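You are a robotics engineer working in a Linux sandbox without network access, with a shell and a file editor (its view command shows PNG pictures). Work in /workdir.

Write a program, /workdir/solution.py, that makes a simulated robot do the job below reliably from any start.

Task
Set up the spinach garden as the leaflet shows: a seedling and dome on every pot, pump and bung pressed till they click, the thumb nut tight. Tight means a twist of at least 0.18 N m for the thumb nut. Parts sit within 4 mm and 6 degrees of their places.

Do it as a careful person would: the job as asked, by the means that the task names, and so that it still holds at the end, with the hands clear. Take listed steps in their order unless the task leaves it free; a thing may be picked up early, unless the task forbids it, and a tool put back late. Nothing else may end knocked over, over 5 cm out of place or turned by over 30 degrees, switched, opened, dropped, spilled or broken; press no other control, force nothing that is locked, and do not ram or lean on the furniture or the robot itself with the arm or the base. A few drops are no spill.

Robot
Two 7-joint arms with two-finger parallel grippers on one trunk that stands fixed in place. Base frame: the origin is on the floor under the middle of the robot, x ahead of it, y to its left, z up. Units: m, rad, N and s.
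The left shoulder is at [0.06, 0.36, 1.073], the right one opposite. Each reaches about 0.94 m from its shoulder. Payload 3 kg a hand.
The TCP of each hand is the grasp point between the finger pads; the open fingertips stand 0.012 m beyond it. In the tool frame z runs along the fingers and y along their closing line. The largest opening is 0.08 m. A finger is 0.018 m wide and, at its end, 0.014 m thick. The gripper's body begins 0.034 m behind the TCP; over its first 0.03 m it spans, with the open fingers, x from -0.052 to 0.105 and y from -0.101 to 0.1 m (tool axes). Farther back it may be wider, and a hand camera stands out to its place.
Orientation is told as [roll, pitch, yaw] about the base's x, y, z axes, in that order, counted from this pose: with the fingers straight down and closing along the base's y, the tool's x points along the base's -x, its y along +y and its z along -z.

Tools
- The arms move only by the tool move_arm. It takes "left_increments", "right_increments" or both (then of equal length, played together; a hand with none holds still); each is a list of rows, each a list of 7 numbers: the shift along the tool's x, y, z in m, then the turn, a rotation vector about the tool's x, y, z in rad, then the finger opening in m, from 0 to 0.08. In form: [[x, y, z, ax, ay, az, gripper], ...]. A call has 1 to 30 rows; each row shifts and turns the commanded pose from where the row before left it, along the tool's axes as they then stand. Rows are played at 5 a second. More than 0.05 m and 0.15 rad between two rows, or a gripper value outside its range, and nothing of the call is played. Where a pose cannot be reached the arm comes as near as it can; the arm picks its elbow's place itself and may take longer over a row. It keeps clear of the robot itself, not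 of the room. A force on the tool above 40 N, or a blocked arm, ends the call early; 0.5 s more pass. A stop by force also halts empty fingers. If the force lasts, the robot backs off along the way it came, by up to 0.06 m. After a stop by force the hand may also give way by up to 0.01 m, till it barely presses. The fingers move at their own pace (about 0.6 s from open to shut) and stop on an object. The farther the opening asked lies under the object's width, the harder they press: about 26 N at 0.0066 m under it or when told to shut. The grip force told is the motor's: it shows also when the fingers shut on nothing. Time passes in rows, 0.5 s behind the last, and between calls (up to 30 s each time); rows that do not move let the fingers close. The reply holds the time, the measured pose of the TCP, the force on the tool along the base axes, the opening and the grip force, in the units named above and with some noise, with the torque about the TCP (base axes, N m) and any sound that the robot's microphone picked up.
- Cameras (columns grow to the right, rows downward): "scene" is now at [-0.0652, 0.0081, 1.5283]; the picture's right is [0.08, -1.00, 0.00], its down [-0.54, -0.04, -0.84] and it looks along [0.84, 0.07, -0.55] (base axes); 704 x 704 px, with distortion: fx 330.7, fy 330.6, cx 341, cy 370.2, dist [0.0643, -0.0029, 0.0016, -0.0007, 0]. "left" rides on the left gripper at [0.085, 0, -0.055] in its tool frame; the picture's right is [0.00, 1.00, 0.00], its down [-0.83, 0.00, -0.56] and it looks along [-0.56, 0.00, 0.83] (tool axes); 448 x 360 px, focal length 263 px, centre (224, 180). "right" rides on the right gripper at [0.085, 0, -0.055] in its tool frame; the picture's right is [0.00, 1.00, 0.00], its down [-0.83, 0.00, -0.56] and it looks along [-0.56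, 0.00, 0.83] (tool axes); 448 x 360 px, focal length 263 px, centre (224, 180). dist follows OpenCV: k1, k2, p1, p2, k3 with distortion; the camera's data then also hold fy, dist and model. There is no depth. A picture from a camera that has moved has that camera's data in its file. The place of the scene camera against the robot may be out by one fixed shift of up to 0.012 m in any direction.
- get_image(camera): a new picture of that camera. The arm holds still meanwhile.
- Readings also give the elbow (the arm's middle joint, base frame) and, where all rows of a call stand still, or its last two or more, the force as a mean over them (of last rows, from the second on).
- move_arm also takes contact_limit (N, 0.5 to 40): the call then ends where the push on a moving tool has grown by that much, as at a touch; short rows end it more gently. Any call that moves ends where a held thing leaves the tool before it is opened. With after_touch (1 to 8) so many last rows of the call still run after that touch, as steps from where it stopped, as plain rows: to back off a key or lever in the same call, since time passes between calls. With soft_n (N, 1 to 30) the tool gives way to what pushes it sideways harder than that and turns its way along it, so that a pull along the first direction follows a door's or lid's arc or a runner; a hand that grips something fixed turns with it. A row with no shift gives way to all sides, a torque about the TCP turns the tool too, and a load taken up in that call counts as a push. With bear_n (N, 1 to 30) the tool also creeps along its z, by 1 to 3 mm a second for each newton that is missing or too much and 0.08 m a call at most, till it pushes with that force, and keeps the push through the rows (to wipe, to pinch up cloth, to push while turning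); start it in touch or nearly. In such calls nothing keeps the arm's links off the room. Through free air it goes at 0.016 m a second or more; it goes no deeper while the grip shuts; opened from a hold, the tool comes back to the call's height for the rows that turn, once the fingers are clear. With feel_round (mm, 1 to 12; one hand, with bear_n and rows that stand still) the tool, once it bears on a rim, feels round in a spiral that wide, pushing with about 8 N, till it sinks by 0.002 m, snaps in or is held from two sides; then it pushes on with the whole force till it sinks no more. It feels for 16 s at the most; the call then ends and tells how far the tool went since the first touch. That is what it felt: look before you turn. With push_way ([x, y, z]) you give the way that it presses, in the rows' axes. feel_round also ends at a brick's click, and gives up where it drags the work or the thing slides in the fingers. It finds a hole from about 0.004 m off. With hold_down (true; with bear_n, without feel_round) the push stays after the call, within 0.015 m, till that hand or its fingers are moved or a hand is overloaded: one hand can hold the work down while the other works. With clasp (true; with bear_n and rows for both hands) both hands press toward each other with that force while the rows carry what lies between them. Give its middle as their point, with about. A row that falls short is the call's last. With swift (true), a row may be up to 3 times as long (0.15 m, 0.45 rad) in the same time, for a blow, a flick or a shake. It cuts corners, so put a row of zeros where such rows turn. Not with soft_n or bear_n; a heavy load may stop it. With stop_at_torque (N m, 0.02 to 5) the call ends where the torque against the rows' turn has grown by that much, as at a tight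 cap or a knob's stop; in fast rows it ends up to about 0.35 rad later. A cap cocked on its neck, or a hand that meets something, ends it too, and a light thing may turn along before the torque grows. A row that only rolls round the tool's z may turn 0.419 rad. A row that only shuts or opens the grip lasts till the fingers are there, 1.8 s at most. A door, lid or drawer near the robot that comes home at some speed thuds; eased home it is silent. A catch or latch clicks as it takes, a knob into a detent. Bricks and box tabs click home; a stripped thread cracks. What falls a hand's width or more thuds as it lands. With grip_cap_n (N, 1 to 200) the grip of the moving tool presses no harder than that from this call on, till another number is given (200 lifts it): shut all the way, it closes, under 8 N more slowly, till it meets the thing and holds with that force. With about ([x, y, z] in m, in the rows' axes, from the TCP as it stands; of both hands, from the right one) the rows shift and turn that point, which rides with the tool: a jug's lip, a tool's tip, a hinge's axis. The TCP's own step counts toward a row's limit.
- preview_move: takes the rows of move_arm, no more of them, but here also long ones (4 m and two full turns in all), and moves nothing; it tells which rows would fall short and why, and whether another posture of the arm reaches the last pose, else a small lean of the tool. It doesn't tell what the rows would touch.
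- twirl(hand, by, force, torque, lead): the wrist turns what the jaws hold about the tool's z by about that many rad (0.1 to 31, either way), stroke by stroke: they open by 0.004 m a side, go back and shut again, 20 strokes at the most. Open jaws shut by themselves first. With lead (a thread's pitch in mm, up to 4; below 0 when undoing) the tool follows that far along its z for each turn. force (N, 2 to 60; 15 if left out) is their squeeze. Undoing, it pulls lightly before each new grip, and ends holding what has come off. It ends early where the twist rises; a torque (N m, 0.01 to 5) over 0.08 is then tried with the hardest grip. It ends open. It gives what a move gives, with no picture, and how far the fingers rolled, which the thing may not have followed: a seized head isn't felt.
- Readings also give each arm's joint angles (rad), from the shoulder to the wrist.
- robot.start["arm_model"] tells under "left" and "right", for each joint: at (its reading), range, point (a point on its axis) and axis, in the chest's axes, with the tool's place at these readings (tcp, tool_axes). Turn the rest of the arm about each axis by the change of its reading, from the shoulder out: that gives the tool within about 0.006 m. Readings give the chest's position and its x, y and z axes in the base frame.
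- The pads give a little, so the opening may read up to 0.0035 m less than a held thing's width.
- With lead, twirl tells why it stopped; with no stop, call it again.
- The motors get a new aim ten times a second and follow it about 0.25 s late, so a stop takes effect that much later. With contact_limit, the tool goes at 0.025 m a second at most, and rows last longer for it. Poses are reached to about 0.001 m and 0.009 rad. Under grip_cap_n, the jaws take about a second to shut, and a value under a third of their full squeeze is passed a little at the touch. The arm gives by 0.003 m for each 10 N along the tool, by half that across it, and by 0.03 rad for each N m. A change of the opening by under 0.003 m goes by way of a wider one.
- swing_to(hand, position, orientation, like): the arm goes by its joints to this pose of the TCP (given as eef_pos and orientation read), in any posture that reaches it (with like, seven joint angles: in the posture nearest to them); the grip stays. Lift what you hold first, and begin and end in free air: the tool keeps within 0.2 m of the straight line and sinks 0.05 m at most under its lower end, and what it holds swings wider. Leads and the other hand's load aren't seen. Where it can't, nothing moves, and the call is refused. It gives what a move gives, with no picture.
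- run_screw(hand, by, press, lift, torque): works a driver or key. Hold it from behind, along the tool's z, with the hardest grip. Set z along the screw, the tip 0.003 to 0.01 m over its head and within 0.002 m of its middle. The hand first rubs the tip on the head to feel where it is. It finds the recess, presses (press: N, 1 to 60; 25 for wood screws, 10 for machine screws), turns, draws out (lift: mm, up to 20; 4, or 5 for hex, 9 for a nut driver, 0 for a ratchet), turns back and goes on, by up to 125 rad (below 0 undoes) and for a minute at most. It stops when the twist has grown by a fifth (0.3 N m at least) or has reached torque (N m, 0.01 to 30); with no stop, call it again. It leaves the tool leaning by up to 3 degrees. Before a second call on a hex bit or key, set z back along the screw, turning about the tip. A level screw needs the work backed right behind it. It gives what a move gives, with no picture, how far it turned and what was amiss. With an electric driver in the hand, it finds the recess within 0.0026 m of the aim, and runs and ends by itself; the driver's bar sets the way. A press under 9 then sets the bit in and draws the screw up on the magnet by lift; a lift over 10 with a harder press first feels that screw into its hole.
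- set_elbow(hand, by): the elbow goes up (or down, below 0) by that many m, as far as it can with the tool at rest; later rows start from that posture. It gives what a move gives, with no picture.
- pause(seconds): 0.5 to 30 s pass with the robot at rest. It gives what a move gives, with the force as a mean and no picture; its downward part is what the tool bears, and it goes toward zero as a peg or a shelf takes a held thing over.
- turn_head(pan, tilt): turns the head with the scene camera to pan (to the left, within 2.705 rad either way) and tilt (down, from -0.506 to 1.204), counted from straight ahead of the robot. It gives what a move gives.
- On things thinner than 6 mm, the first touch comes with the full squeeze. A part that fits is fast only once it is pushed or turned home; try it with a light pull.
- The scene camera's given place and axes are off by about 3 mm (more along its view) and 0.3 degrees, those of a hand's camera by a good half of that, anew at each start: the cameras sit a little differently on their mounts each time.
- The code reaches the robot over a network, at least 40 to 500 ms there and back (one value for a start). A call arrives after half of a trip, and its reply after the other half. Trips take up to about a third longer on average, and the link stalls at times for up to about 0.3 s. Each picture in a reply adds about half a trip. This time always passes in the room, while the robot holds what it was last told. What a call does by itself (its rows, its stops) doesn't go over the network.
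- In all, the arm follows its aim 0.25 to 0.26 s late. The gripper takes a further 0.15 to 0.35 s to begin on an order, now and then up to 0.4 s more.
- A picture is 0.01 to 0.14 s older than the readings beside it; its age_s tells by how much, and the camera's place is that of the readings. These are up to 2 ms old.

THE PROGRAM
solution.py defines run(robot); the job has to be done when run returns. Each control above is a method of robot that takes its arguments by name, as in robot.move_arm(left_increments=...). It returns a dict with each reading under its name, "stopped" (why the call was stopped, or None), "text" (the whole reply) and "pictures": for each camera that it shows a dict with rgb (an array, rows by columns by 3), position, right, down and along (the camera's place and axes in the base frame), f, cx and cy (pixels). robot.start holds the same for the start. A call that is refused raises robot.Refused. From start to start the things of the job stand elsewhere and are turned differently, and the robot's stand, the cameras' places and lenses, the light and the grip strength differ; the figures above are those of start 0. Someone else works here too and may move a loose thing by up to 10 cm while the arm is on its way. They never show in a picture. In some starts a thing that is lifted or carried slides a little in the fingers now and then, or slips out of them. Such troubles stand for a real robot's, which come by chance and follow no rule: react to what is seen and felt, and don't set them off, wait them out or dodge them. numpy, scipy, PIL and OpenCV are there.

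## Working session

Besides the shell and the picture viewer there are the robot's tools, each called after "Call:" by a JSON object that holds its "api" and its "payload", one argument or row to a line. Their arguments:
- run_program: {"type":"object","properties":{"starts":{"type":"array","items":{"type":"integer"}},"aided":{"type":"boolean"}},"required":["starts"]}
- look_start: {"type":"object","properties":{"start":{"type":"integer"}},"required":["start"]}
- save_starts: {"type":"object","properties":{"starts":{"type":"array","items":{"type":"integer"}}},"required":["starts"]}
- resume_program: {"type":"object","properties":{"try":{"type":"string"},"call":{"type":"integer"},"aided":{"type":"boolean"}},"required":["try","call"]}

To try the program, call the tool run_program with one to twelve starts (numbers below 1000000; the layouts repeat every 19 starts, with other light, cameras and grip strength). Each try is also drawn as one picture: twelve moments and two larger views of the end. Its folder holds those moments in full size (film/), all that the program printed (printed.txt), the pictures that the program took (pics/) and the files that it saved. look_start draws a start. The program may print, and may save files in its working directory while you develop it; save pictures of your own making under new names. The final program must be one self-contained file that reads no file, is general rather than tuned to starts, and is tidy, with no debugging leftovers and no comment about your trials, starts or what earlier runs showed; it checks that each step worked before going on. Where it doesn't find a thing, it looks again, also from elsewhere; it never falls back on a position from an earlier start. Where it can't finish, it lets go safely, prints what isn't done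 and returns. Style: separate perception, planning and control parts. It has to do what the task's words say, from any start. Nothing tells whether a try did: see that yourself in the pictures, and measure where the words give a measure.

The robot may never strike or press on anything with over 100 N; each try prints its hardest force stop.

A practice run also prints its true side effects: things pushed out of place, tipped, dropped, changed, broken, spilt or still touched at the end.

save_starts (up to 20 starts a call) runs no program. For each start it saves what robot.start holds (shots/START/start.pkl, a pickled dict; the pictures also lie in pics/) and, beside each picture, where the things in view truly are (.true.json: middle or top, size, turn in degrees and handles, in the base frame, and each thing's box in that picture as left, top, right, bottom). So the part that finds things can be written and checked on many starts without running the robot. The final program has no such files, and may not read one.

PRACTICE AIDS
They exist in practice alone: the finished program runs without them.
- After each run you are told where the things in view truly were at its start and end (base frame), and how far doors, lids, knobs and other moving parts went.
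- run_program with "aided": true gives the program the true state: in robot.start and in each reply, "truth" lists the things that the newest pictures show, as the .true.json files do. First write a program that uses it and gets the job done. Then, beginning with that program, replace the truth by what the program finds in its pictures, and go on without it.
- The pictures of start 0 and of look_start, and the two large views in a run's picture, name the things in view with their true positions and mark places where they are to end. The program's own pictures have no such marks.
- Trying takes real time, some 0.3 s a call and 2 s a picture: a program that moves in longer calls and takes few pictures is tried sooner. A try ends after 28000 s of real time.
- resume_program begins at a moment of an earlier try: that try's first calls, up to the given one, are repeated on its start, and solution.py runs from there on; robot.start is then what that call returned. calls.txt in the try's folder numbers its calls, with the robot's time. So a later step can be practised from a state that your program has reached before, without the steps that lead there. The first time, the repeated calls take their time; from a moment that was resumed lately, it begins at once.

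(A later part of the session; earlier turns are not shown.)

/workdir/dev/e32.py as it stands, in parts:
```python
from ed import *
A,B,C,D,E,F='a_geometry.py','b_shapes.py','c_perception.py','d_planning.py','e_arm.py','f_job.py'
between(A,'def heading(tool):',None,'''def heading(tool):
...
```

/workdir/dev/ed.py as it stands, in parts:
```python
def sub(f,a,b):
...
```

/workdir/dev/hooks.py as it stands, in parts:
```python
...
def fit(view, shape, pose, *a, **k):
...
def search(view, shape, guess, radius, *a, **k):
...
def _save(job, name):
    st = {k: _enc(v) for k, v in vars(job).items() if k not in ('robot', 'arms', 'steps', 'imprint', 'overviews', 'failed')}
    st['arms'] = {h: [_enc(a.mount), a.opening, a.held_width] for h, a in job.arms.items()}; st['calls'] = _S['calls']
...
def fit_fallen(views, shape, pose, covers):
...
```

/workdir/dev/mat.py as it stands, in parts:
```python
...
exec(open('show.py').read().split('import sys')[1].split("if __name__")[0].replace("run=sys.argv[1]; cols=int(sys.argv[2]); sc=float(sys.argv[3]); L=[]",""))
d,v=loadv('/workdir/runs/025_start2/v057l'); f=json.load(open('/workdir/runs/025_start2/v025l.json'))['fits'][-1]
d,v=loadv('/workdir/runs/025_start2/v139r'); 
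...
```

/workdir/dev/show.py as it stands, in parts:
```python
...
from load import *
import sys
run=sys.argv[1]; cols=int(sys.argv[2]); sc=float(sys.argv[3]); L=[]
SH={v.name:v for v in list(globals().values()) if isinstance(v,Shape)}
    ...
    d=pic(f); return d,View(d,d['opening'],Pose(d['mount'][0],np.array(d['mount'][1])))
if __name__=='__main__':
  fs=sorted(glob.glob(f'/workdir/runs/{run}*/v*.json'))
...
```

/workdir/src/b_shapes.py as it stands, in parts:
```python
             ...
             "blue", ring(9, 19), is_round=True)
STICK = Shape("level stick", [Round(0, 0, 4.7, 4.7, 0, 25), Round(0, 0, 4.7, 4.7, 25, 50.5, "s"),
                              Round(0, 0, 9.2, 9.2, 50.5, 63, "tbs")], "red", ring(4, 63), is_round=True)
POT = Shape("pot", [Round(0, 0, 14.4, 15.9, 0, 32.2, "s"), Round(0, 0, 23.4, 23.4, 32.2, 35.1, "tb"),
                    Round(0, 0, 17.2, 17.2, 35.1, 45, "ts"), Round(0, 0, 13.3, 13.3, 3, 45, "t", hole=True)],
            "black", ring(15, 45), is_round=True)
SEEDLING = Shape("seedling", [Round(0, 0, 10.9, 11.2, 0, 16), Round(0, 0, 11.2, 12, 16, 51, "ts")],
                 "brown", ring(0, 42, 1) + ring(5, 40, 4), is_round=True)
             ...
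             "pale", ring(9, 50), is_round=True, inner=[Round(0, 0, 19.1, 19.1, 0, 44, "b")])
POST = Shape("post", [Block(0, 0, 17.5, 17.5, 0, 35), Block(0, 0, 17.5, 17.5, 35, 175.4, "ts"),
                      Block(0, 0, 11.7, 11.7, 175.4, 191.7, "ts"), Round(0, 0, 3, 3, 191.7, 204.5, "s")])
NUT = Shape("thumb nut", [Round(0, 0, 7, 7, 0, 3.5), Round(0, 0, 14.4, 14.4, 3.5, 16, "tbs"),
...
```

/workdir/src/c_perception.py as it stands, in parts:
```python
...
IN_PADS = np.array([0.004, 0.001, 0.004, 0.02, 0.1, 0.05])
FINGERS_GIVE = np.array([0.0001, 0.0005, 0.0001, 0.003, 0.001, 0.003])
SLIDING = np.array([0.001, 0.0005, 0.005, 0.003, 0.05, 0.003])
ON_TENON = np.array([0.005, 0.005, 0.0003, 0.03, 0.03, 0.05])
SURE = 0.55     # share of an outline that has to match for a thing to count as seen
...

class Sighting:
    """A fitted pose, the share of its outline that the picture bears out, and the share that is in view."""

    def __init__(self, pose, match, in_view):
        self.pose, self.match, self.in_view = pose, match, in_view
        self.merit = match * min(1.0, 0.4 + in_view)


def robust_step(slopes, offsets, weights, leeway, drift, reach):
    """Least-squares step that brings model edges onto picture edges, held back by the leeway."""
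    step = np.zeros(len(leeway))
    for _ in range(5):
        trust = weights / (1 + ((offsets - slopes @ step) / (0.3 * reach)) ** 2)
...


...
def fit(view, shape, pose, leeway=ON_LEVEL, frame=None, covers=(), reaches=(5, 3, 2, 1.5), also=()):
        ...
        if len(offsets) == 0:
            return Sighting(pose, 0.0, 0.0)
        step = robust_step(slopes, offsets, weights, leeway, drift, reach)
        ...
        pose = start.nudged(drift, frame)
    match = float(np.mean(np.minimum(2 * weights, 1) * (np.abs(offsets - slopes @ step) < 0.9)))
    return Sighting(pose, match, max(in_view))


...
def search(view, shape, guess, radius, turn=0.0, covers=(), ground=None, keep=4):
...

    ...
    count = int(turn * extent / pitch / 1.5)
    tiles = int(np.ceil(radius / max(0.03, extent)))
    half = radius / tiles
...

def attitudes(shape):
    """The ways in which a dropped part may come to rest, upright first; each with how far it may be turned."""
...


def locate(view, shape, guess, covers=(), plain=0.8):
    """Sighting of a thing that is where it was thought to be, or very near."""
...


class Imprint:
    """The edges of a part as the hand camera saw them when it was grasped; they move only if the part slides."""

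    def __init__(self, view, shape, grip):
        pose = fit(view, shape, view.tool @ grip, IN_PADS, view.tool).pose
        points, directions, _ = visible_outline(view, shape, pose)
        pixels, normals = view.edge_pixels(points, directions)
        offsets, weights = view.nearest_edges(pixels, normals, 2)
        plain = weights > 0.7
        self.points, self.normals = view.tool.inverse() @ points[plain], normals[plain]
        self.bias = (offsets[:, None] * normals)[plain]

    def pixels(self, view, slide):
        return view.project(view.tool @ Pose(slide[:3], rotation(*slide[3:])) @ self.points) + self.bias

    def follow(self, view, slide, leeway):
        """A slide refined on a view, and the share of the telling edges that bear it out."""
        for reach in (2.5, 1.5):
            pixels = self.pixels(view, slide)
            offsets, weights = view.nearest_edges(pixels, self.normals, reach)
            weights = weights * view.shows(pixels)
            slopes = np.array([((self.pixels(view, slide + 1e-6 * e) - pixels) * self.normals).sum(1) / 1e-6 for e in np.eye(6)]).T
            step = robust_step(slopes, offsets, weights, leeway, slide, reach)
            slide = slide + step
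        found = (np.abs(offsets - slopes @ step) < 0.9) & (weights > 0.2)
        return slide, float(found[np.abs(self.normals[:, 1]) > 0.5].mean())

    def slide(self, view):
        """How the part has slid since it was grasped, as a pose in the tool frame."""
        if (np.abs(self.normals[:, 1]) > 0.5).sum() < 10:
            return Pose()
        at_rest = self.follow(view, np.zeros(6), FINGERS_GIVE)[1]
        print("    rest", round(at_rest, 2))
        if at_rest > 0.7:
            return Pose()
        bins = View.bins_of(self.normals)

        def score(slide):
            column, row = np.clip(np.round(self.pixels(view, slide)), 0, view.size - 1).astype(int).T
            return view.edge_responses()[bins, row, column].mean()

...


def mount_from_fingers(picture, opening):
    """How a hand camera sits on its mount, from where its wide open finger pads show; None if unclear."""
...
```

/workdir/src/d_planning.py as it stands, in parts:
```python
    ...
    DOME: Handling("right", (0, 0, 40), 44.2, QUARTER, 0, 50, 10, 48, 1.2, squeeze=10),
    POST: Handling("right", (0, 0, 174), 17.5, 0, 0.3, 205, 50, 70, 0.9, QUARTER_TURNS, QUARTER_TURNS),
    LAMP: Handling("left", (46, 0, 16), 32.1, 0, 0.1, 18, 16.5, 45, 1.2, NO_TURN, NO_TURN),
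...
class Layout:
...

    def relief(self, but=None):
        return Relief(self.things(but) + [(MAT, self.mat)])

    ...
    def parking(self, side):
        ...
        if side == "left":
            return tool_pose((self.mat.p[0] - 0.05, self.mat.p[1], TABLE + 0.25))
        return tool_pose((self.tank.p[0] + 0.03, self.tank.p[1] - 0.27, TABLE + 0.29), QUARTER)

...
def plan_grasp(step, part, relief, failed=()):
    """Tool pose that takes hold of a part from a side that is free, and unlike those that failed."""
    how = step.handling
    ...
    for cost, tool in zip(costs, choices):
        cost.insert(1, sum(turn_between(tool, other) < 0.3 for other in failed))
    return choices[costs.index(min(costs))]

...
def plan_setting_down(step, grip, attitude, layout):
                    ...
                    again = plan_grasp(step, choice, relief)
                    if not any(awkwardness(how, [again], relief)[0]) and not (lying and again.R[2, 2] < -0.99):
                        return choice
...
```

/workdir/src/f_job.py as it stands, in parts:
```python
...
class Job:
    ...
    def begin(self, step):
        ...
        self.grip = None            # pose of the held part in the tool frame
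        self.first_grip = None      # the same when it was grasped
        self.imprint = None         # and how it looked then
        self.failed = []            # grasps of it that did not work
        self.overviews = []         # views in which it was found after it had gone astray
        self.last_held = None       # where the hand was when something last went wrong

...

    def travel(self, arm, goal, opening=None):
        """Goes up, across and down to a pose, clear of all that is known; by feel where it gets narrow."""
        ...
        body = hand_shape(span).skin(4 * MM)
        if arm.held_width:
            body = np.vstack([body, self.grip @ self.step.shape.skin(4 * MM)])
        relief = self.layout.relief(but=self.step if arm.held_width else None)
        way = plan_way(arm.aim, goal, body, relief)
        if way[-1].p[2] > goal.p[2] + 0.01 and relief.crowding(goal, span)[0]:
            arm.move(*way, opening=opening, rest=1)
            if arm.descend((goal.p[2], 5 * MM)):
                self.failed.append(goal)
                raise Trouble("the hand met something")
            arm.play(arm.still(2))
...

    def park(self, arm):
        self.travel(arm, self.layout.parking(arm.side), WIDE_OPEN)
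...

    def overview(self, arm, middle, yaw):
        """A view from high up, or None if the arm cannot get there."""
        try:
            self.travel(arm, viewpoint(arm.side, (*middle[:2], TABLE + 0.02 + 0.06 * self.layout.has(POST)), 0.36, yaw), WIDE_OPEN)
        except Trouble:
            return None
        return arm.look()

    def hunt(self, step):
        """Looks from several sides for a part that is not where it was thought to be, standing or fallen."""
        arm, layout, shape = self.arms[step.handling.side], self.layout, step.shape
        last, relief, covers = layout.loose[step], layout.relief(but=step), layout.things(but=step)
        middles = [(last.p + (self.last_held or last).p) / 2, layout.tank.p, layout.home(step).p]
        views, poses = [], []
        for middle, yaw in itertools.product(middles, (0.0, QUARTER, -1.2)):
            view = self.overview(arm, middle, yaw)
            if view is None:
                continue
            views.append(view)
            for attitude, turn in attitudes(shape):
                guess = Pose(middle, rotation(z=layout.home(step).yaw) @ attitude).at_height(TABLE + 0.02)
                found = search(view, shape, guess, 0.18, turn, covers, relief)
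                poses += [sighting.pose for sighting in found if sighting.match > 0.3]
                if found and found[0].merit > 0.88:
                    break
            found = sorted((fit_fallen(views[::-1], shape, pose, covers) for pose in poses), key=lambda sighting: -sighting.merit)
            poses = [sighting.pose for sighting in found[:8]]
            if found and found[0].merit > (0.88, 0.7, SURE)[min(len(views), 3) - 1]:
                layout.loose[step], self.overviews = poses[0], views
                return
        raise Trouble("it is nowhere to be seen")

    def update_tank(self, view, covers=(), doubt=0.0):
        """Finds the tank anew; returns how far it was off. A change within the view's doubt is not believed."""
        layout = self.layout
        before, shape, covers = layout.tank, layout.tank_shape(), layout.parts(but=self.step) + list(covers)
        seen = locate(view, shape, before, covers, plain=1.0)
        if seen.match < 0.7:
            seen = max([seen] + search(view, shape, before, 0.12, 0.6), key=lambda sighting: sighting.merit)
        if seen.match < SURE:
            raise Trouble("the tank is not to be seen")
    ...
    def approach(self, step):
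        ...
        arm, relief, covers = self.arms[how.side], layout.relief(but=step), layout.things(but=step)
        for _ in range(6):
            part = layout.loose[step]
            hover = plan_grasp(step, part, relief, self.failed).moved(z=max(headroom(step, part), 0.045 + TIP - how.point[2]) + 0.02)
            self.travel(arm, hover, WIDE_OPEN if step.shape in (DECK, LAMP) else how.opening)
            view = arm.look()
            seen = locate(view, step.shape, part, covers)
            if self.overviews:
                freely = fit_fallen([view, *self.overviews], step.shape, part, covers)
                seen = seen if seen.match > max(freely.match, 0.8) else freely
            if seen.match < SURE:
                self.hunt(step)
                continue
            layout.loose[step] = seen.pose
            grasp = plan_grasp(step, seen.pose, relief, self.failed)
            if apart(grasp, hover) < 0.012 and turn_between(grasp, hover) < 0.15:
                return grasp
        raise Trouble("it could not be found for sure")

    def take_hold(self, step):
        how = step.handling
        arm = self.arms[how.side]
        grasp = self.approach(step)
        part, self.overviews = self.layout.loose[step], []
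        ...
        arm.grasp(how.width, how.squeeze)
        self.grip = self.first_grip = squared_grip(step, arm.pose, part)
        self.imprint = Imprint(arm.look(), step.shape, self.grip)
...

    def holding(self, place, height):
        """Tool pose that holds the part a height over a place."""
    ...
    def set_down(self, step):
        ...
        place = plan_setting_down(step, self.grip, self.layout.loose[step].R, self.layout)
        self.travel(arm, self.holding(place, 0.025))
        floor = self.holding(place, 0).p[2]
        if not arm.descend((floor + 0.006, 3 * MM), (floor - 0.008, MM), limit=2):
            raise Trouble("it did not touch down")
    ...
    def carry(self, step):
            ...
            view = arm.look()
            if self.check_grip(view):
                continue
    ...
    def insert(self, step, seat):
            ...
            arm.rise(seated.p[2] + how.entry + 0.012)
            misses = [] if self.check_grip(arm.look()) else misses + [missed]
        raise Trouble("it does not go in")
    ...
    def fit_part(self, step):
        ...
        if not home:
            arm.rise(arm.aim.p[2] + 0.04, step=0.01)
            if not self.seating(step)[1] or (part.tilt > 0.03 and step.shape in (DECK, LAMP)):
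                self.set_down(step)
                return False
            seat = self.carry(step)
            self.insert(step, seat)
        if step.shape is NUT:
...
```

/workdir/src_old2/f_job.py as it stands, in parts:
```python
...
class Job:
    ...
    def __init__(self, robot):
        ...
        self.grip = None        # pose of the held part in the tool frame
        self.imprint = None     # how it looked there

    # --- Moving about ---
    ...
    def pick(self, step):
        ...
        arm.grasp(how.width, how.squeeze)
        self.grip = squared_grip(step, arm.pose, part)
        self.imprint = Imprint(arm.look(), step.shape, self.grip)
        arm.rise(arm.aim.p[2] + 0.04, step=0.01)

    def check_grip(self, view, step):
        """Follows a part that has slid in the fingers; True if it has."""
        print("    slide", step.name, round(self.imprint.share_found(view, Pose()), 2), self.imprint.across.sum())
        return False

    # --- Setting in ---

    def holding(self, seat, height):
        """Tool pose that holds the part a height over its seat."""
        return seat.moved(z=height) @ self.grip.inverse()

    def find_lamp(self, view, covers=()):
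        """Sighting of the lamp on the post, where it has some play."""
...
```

View /workdir/tmp/a.png

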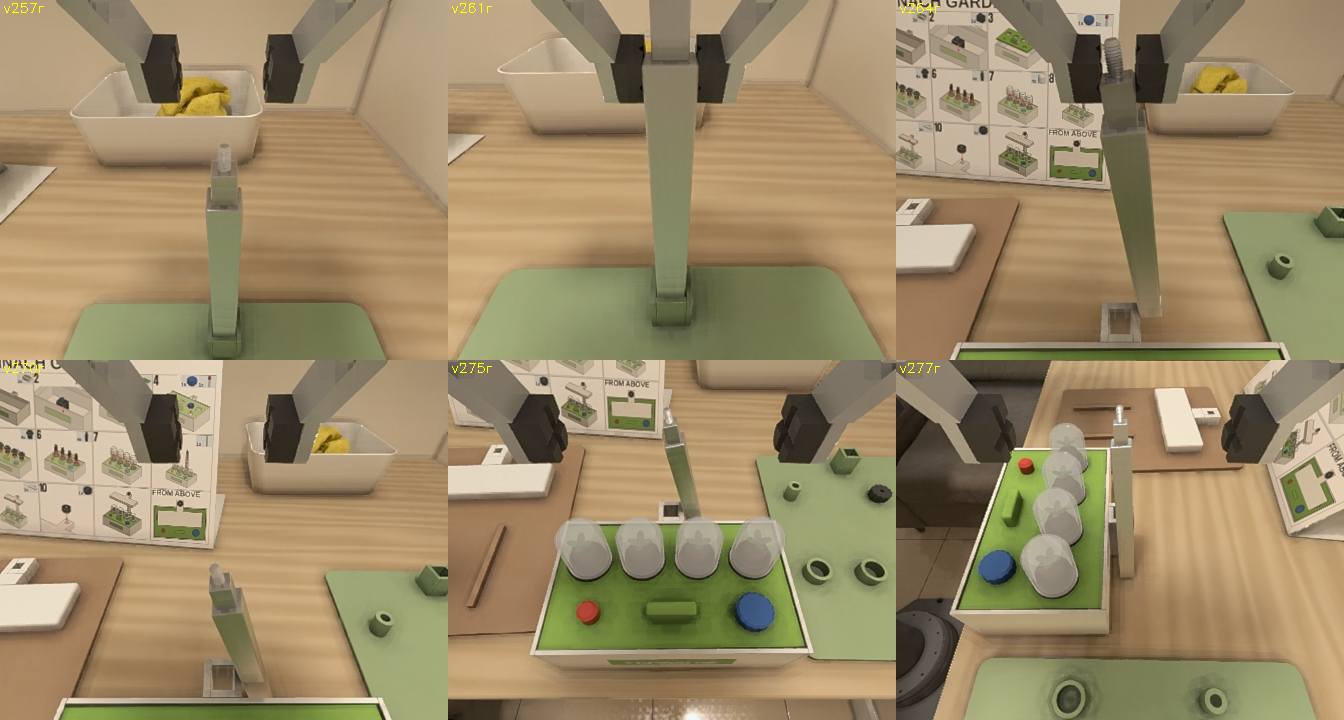

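```bash
cd /workdir/dev
cat > e34.py <<'E'
from ed import *
A,B,C,D,E,F='a_geometry.py','b_shapes.py','c_perception.py','d_planning.py','e_arm.py','f_job.py'
sub(B,'''[Block(0, 0, 17.5, 17.5, 0, 35), Block(0, 0, 17.5, 17.5, 35, 175.4, "ts"),
                      Block(0, 0, 11.7, 11.7, 175.4, 191.7, "ts"), Round(0, 0, 3, 3, 191.7, 204.5, "s")])''',
'''[Block(0, 0, 17.5, 17.5, 0, 175.4, "tbs"), Block(0, 0, 11.7, 11.7, 175.4, 191.7, "ts"),
                      Round(0, 0, 3, 3, 191.7, 204.5, "s")])''')
sub(B,'''[Round(0, 0, 4.7, 4.7, 0, 25), Round(0, 0, 4.7, 4.7, 25, 50.5, "s"),
                              Round(0, 0, 9.2, 9.2, 50.5, 63, "tbs")], "red", ring(4, 63), is_round=True)''',
'''[Round(0, 0, 4.7, 4.7, 0, 50.5, "bs"), Round(0, 0, 9.2, 9.2, 50.5, 63, "tbs")],
              "red", ring(4, 60), is_round=True)''')
sub(B,'[Round(0, 0, 10.9, 11.2, 0, 16), Round(0, 0, 11.2, 12, 16, 51, "ts")]','[Round(0, 0, 10.9, 12, 0, 51, "tbs")]')
sub(B,'Round(0, 0, 14.4, 15.9, 0, 32.2, "s")','Round(0, 0, 14.4, 15.9, 0, 32.2, "bs")')
between(C,'class Sighting','def robust_step','''class Sighting:
    """A fitted pose, the share of its outline that the picture bears out, and the share that is in view.

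    Its merit is low as well where only the edges of one direction match, as on any straight thing.
    """

    def __init__(self, pose, match=0.0, in_view=0.0, crosswise=1.0):
        self.pose, self.match, self.in_view = pose, match, in_view
        self.merit = match * min(1.0, 0.4 + in_view) * min(1.0, 0.5 + crosswise)


''')
sub(C,'return Sighting(pose, 0.0, 0.0)','return Sighting(pose)')
sub(C,'''    match = float(np.mean(np.minimum(2 * weights, 1) * (np.abs(offsets - slopes @ step) < 0.9)))
    return Sighting(pose, match, max(in_view))
''','''    found = np.minimum(2 * weights, 1) * (np.abs(offsets - slopes @ step) < 0.9)
    lengthwise = np.abs(slopes[:, :3] @ frame.R.T @ pose.R[:, 2]) < 0.15 * np.linalg.norm(slopes[:, :3], axis=1)
    return Sighting(pose, float(found.mean()), max(in_view), float(found[~lengthwise].sum() / max(1, (~lengthwise).sum())))
''')
between(C,'def attitudes','def locate','''def attitudes(shape, propped):
    """The ways in which a dropped part may come to rest, each with how far it may be turned: flat on the
    ground, upright first, or else propped up on something."""
    if shape in (DECK, LAMP):
        slants = [(x, 0) for x in (-0.33, -0.15, 0.15, 0.33)] + [(0, y) for y in (-0.45, -0.2, 0.2, 0.45)]
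        return [(rotation(x, y), 0.4) for x, y in slants] if propped else [(rotation(), 0.9)]
    if propped:
        return [(rotation(y=tilt), np.pi) for tilt in ((0.2, 0.45, 0.9, 1.15, 1.35, 1.8) if shape is POST else (0.45, 1.0, 2.0))]
    sides = [rotation(y=QUARTER - {POT: 0.27, STICK: 0.09}.get(shape, 0))] + [rotation(x=QUARTER)] * (shape is PUMP)
    return [(rotation(), 0 if shape.is_round else QUARTER)] + [(side, np.pi) for side in sides]


''')
sub(C,'tiles = int(np.ceil(radius / max(0.03, extent)))','tiles = int(np.ceil(radius / max(0.045 if ground else 0.03, extent)))')
between(C,'class Imprint','def mount_from_fingers','''class Imprint:
    """The edges of a part as the hand camera saw them when it was grasped; they move only if the part slides."""

    def __init__(self, view, shape, grip, covers=()):
        pose = fit(view, shape, view.tool @ grip, IN_PADS, view.tool, covers).pose
        points, directions, _ = visible_outline(view, shape, pose, covers)
        pixels, normals = view.edge_pixels(points, directions)
        offsets, weights = view.nearest_edges(pixels, normals, 2)
        telling = (weights > 0.7) & (np.abs(normals[:, 1]) > 0.5)
        self.pixels, self.normals = (pixels + offsets[:, None] * normals)[telling], normals[telling]

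    def holds(self, view):
        """Whether those edges are still there, give or take the fingers' sideways play."""
        if len(self.pixels) < 4:
            return False
        shares = []
        for play in (0, -1, 1):
            offsets, weights = view.nearest_edges(self.pixels + (play, 0), self.normals, 2)
            shares.append(np.mean((np.abs(offsets) < 1) & (weights > 0.2)))
        print("    rest", round(max(shares), 2), len(self.pixels))
        return max(shares) > 0.7


def slid_grip(view, shape, grip):
    """The pose in the tool frame of a part that has slid down or swung in the fingers; None if it shows no such change."""
    held = view.tool @ grip
    shifts = np.array([(0, 0, -z) for z in np.arange(-3, 35 if shape is POST else 14, 0.6) * MM])
    hits = []
    for swing in np.arange(-0.3, 0.301, 0.01 if shape.radius > 0.06 else 0.03):
        pose = held.nudged(np.array([0, 0, 0, 0, swing, 0]), view.tool)
        scores = outline_scores(view, shape, pose, shifts)
        hits.append((scores.max(), pose.moved(*shifts[scores.argmax()])))
    found = [fit(view, shape, pose, SLIDING, view.tool, reaches=(3, 2, 1.5)) for _, pose in sorted(hits, key=lambda hit: -hit[0])[:6]]
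    best, unmoved = max(found, key=lambda sighting: sighting.merit), fit(view, shape, held, FINGERS_PLAY, view.tool, reaches=(2, 1.5))
    print("    slid", np.round((best.pose.p - held.p) * 1000, 1), round(turn_between(best.pose, held), 3), round(best.merit, 2), round(unmoved.merit, 2))
    moved = np.linalg.norm(best.pose.p - held.p) > 1.5 * MM or turn_between(best.pose, held) > 0.025
    return view.tool.inverse() @ best.pose if moved and best.merit > max(SURE, unmoved.merit + 0.15) else None


''')
between(C,'FINGERS_GIVE =','ON_TENON','''FINGERS_PLAY = np.array([0.0002, 0.0005, 0.0002, 0.005, 0.002, 0.005])
SLIDING = np.array([0.0007, 0.0005, 0.002, 0.005, 0.03, 0.005])
''')
sub(D,'''    def relief(self, but=None):
        return Relief(self.things(but) + [(MAT, self.mat)])''','''    def relief(self, but=None, others=()):
        return Relief([*self.things(but), (MAT, self.mat), *others])''')
sub(D,'self.mat.p[1], TABLE + 0.25','self.mat.p[1] + 0.06, TABLE + 0.25')
sub(D,'205, 50, 70, 0.9','205, 50, 95, 0.9')
sub(D,'''    """Tool pose that takes hold of a part from a side that is free, and unlike those that failed."""''',
'''    """Tool pose that takes hold of a part from a side that is free, and unlike those that failed; None if out of reach."""''')
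sub(D,'''for other in failed))
    return choices[costs.index(min(costs))]''','''for other in failed))
    return None if min(costs)[0] else choices[costs.index(min(costs))]''')
sub(D,'if not any(awkwardness(how, [again], relief)[0]) and','if again and not any(awkwardness(how, [again], relief)[0]) and')
between(F,'    def travel(','    def park(','''    def surroundings(self, arm):
        """Relief of all that an arm has to keep clear of, the other hand included."""
        others = [(hand_shape(WIDE_OPEN), other.pose) for other in self.arms.values() if other is not arm]
        return self.layout.relief(self.step if arm.held_width else None, others)

    def travel(self, arm, goal, opening=None):
        """Goes up, across and down to a pose, clear of all that is known; by feel where it gets narrow."""
        span = self.step.handling.opening if arm.held_width else opening or arm.opening
        body, relief = hand_shape(span).skin(4 * MM), self.surroundings(arm)
        if arm.held_width:
            body = np.vstack([body, self.grip @ self.step.shape.skin(4 * MM)])
        way = plan_way(arm.aim, goal, body, relief)
        try:
            if way[-1].p[2] > goal.p[2] + 0.01 and relief.crowding(goal, span)[0]:
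                arm.move(*way, opening=opening, rest=1)
                if arm.descend((goal.p[2], 5 * MM)):
                    raise Trouble("the hand met something")
                arm.play(arm.still(2))
            else:
                arm.move(*way, goal, opening=opening, rest=2)
        except Trouble:
            self.failed += [goal] * (not self.grip)
            raise

''')
between(F,'    def overview(','    def update_tank','''    def overview(self, arm, middle, yaw):
        """A view from high up, or None if the arm cannot get there."""
        tool = viewpoint(arm.side, (*middle[:2], TABLE + 0.02 + 0.06 * self.layout.has(POST)), 0.36, yaw)
        if overturns_wrist(arm.side, tool) or stretch(arm.side, tool) > FULL_STRETCH or any(self.surroundings(arm).crowding(tool, WIDE_OPEN)):
            return None
        self.travel(arm, tool, WIDE_OPEN)
        return arm.look()

    def hunt(self, step):
        """Looks from several sides for a part that is not where it was thought to be, standing or fallen."""
        arm, layout, shape = self.arms[step.handling.side], self.layout, step.shape
        last, relief, covers = layout.loose[step], layout.relief(but=step), layout.things(but=step)
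        self.mistaken += [last] * bool(self.overviews)

        def credible(pose):
            return (all(np.linalg.norm(pose @ shape.middle - other @ shape.middle) > 0.005 for other in self.mistaken)
                    and plan_grasp(step, pose, relief) is not None)

        middles = [(last.p + (self.last_held or last).p) / 2, layout.tank.p, layout.home(step).p]
        views, poses = [], []
        for middle, yaw in itertools.product(middles, (0.0, QUARTER, -1.2)):
            view = self.overview(arm, middle, yaw)
            if view is None:
                continue
            views.insert(0, view)
            for attitude, turn in attitudes(shape, False) + attitudes(shape, True) * (len(views) > 1):
                guess = Pose(middle, rotation(z=layout.home(step).yaw) @ attitude).at_height(TABLE + 0.02)
                found = search(view, shape, guess, 0.18, turn, covers, relief)
                poses += [sighting.pose for sighting in found if sighting.match > 0.3]
                if found and found[0].merit > 0.8:
                    break
            found = sorted((fit_fallen(views, shape, pose, covers) for pose in poses), key=lambda sighting: -sighting.merit)
            found = [sighting for sighting in found[:10] if credible(sighting.pose)]
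            poses = [sighting.pose for sighting in found]
            if found and found[0].merit > (0.85, 0.7, SURE)[min(len(views), 3) - 1]:
                layout.loose[step], self.overviews = poses[0], views
                return
        raise Trouble("it is nowhere to be seen")

''')
sub(F,'''        self.first_grip = None      # the same when it was grasped
        self.imprint = None         # and how it looked then
''','''        self.imprint = None         # how it looked there
''')
sub(F,'''        self.last_held = None       #''','''        self.mistaken = []          # poses at which it turned out not to be
        self.last_held = None       #''')
between(F,'        for _ in range(6):\n            part = layout.loose','    def take_hold','''        for _ in range(6):
            part = layout.loose[step]
            planned = plan_grasp(step, part, relief, self.failed)
            if planned is None:
                raise Trouble("it is out of reach")
            hover = planned.moved(z=max(headroom(step, part), 0.045 + TIP - how.point[2]) + 0.02)
            self.travel(arm, hover, WIDE_OPEN if step.shape in (DECK, LAMP) else how.opening)
            view = arm.look()
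            seen = locate(view, step.shape, part, covers)
            if self.overviews:
                freely = fit_fallen([view, *self.overviews], step.shape, part, covers)
                seen = seen if seen.match > max(freely.match, 0.8) or seen.match < 0.35 else freely
            if seen.match < SURE:
                self.hunt(step)
                continue
            layout.loose[step] = seen.pose
            grasp = plan_grasp(step, seen.pose, relief, self.failed)
            if grasp and apart(grasp, hover) < 0.012 and turn_between(grasp, hover) < 0.15:
                return grasp
        raise Trouble("it could not be found for sure")

''')
sub(F,'''        arm = self.arms[how.side]
        grasp = self.approach(step)''','''        arm, self.grip = self.arms[how.side], None
        grasp = self.approach(step)''')
between(F,'        self.grip = self.first_grip =','    def holding','''        self.grip = squared_grip(step, arm.pose, part)
        self.imprint = Imprint(arm.look(), step.shape, self.grip, self.layout.things(but=step))

    def check_grip(self, arm, view):
        """Follows a part that has slid in the fingers; True if it has."""
        narrower = arm.width < arm.held_width - 2.5 * MM
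        if self.imprint.holds(view) and not narrower:
            return False
        grip = slid_grip(view, self.step.shape, self.grip)
        if grip is None and narrower:
            raise Trouble("it has slid in the fingers")
        if grip is not None:
            self.grip, self.imprint, arm.held_width = grip, Imprint(view, self.step.shape, grip), arm.width
        return grip is not None

''')
sub(F,'if self.check_grip(view):','if self.check_grip(arm, view):')
sub(F,'self.check_grip(arm.look())','self.check_grip(arm, arm.look())')
sub(F,'''        self.travel(arm, self.holding(place, 0.025))
        floor = self.holding(place, 0).p[2]
        if not arm.descend((floor + 0.006, 3 * MM),''','''        self.travel(arm, self.holding(place, 0.045 if step.shape is POST else 0.025))
        floor = self.holding(place, 0).p[2]
        if not arm.descend((floor + 0.012, 3 * MM),''')
sub(F,'''        if arm.held_width:
            arm.rise(arm.aim.p[2] + 0.02)
            self.set_down(step)
        else:
            arm.move(arm.aim.at_height(max(arm.aim.p[2] + 0.03, TABLE + 0.16)), opening=step.handling.opening)
''','''        if arm.held_width:
            arm.rise(arm.aim.p[2] + 0.02)
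            self.set_down(step)
            return
        try:
            arm.move(arm.aim.at_height(max(arm.aim.p[2] + 0.03, TABLE + 0.16)), opening=step.handling.opening)
        except Trouble:
            self.park(arm)
''')
sub(F,'''            arm.rise(arm.aim.p[2] + 0.04, step=0.01)
''','''            arm.rise(arm.aim.p[2] + 0.04, step=0.01)
            if arm.width < arm.held_width - 2.5 * MM:
                arm.descend((arm.aim.p[2] - 0.042, 2 * MM), limit=2)
                self.release(step, part)
                raise Trouble("it slid in the fingers as it was lifted")
''')
E
python3 e34.py; sed -i "s/'overviews', 'failed')/'overviews', 'failed', 'mistaken')/" hooks.py
cat > t9.py <<'E'
from load import *
exec(open('show.py').read().split('import sys')[1].split("if __name__")[0].replace("run=sys.argv[1]; cols=int(sys.argv[2]); sc=float(sys.argv[3]); L=[]",""))
steps={s.shape.name:s for s in leaflet_steps()}
import re
L=[]
for run in ('026_start8','026_start10','025_start2','025_start9','025_start6'):
    fs=sorted(glob.glob(f'/workdir/runs/{run}/v*.json')); prev=None; out=[]
    for i,f in enumerate(fs[:-1]):
        d=json.load(open(f))
        if len(d['fits'])==1 and d['fits'][0][0] in steps and d['opening']<steps[d['fits'][0][0]].handling.width+.003 and prev==f[-6]:
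            x=d['fits'][0]; sh=SH[x[0]]; _,v=loadv(f[:-5]); grip=v.tool.inverse()@Pose(x[5],np.array(x[6]))
            _,w=loadv(fs[i+1][:-5])
            if abs(json.load(open(fs[i+1]))['opening']-d['opening'])>.008: continue
            print(run,os.path.basename(f),sh.name,end=' ')
            import io,contextlib; b=io.StringIO()
            with contextlib.redirect_stdout(b):
                ok=Imprint(v,sh,grip).holds(w); g=slid_grip(w,sh,grip)
            print(ok,g is not None,' '.join(b.getvalue().split()))
        prev=f[-6]
E
python3 t9.py | cut -c5-
```

```text
start8 v014r.json pump True False rest 1.0 43 slid [ 0.1 -0.1 1.3] 0.005 0.92 0.46
start8 v029l.json deck True False rest 0.89 127 slid [-0.1 0.3 0.2] 0.005 0.8 0.79
start8 v049r.json level stick True True rest 1.0 20 slid [ 1.1 -0.5 0.9] 0.02 0.84 0.43
start8 v068r.json bung True False rest 0.73 22 slid [0.1 0. 1.1] 0.02 0.67 0.26
start8 v083r.json pot True False rest 0.92 107 slid [-0.2 -1.4 -0.6] 0.034 0.77 0.63
start8 v098r.json pot True True rest 0.96 108 slid [-0.2 -0.7 -0.4] 0.028 0.78 0.62
start8 v112r.json pot True False rest 0.95 108 slid [0.1 1.4 0.3] 0.02 0.73 0.64
start8 v134r.json pot True False rest 0.99 109 slid [0.1 1.1 0.5] 0.021 0.74 0.63
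start8 v148r.json seedling False True rest 0.67 18 slid [-1.2 3.2 0.9] 0.058 0.77 0.36
start8 v162r.json seedling True True rest 0.78 18 slid [0.1 3.3 0.8] 0.066 0.84 0.31
start8 v176r.json seedling True True rest 0.71 14 slid [-0.2 3.6 0.6] 0.069 0.8 0.29
start8 v190r.json seedling True True rest 0.75 20 slid [0.5 2.8 0.8] 0.058 0.8 0.33
start8 v205r.json dome True False rest 1.0 51 slid [0. 0.1 0.5] 0.002 0.8 0.73
start8 v219r.json dome True False rest 0.98 56 slid [-0.1 -0. 0.5] 0.003 0.82 0.72
start8 v233r.json dome True False rest 0.98 52 slid [-0.2 -0.1 0.3] 0.002 0.8 0.79
start8 v247r.json dome True False rest 0.97 62 slid [-0.1 -0. 0.4] 0.005 0.8 0.73
start8 v261r.json post False False rest 0.64 14 slid [ -0.1 0.2 -23.6] 0.003 0.35 0.16
start10 v014r.json pump True False rest 0.97 29 slid [-0.3 -0.1 1.1] 0.007 0.87 0.84
start10 v029l.json deck True False rest 0.91 140 slid [-0. 0.4 0.3] 0.002 0.84 0.84
start10 v045r.json level stick True False rest 0.78 23 slid [ 0.5 -0.8 0.3] 0.015 0.81 0.75
start10 v059r.json bung True False rest 0.86 22 slid [-0.1 0. 1. ] 0.017 0.73 0.42
start10 v074r.json pot True False rest 0.92 102 slid [-0. 1.2 0.4] 0.015 0.73 0.66
start10 v088r.json pot True False rest 0.95 110 slid [ 0.1 1.6 -0.1] 0.023 0.7 0.61
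start10 v102r.json pot True False rest 0.98 105 slid [-0.1 1.8 0.1] 0.031 0.7 0.56
start10 v116r.json pot True False rest 0.98 109 slid [-0.2 1.5 0.2] 0.029 0.73 0.59
start10 v130r.json seedling True True rest 0.72 18 slid [-0. 3. 0.6] 0.062 0.88 0.27
start10 v144r.json seedling False True rest 0.68 19 slid [0.4 2.8 0.6] 0.054 0.83 0.3
start10 v158r.json seedling True True rest 0.77 13 slid [-0.1 2.8 0.7] 0.055 0.8 0.32
start10 v172r.json seedling False True rest 0.65 20 slid [0.4 3. 0.9] 0.061 0.85 0.34
start10 v186r.json dome True False rest 0.95 73 slid [0.1 0.2 0.5] 0.006 0.79 0.72
start10 v200r.json dome True False rest 1.0 73 slid [0.2 0.2 0. ] 0.007 0.83 0.79
start10 v214r.json dome True False rest 0.99 69 slid [0.1 0.2 0.3] 0.012 0.89 0.8
start10 v234r.json dome True False rest 0.96 79 slid [0. 0.1 0.6] 0.005 0.83 0.75
start10 v248r.json post True False rest 1.0 17 slid [-3.1 -0.3 1.2] 0.018 0.94 0.8
start10 v263l.json lamp True False rest 0.86 43 slid [ 0.2 0.2 -0.1] 0.005 0.53 0.49
start10 v287r.json thumb nut True False rest 0.98 47 slid [-0.1 -0. 0. ] 0.007 0.66 0.61
start10 v290r.json lamp False False rest 0.17 70 slid [ 5.7 -1.5 -1.6] 0.068 0.09 0.07
start2 v014r.json pump True False rest 0.98 40 slid [-0.4 0.3 1.3] 0.012 0.9 0.78
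start2 v044l.json deck True False rest 0.95 128 slid [-0. 0.8 0.1] 0.003 0.79 0.72
start2 v064r.json level stick True False rest 0.91 23 slid [ 1.1 -0.7 0.5] 0.023 0.76 0.68
start2 v079r.json bung True True rest 0.8 40 slid [ 1.7 -0.7 -0.1] 0.08 0.66 0.25
start2 v094r.json pot True True rest 0.96 100 slid [-0.3 2. 0.4] 0.03 0.71 0.54
start2 v108r.json pot True False rest 0.93 105 slid [-0.3 1.2 0.7] 0.022 0.75 0.65
start2 v122r.json pot True False rest 0.85 107 slid [-0.1 1.5 0.1] 0.025 0.8 0.7
start2 v136r.json pot True False rest 0.98 107 slid [-0.2 1.2 0.4] 0.016 0.77 0.7
start9 v014r.json pump True True rest 0.97 32 slid [ 0.8 -0.1 0.8] 0.033 0.84 0.43
start9 v029l.json deck True False rest 0.94 141 slid [ 0.2 -0.2 1. ] 0.011 0.83 0.83
start9 v051r.json level stick True False rest 0.9 20 slid [0.9 0.5 0.4] 0.017 0.86 0.73
start9 v065r.json bung True False rest 0.88 41 slid [ 0.1 -0. 1. ] 0.019 0.72 0.39
start9 v081r.json pot True False rest 0.94 109 slid [-0.5 -0.4 -0.7] 0.022 0.73 0.66
start9 v095r.json pot True False rest 0.96 108 slid [-0.3 -0.5 -0.7] 0.024 0.74 0.63
start9 v109r.json pot True False rest 0.94 109 slid [-0.4 -0.5 -0.4] 0.027 0.73 0.67
start9 v123r.json pot True True rest 0.95 108 slid [-0.2 1.2 0.9] 0.038 0.77 0.6
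start6 v014r.json pump True False rest 1.0 43 slid [-0.5 0. 1.1] 0.01 0.94 0.75
start6 v031l.json deck True False rest 0.86 130 slid [-0. 0.1 0. ] 0.002 0.78 0.8
start6 v047r.json level stick True False rest 0.94 17 slid [1. 0.3 0.9] 0.022 0.88 0.69
start6 v066r.json bung True False rest 0.87 39 slid [-0. -0.1 0.7] 0.016 0.72 0.49
start6 v081r.json pot True False rest 0.8 108 slid [ 0. -0.1 -1.3] 0.025 0.71 0.65
start6 v095r.json pot True False rest 0.94 109 slid [0.1 1.6 0.4] 0.026 0.75 0.72
start6 v109r.json pot True False rest 0.99 108 slid [-0.3 -0.5 -0.7] 0.028 0.77 0.67
start6 v123r.json pot True False rest 1.0 108 slid [-0.2 -0.3 -0.6] 0.026 0.75 0.7
```

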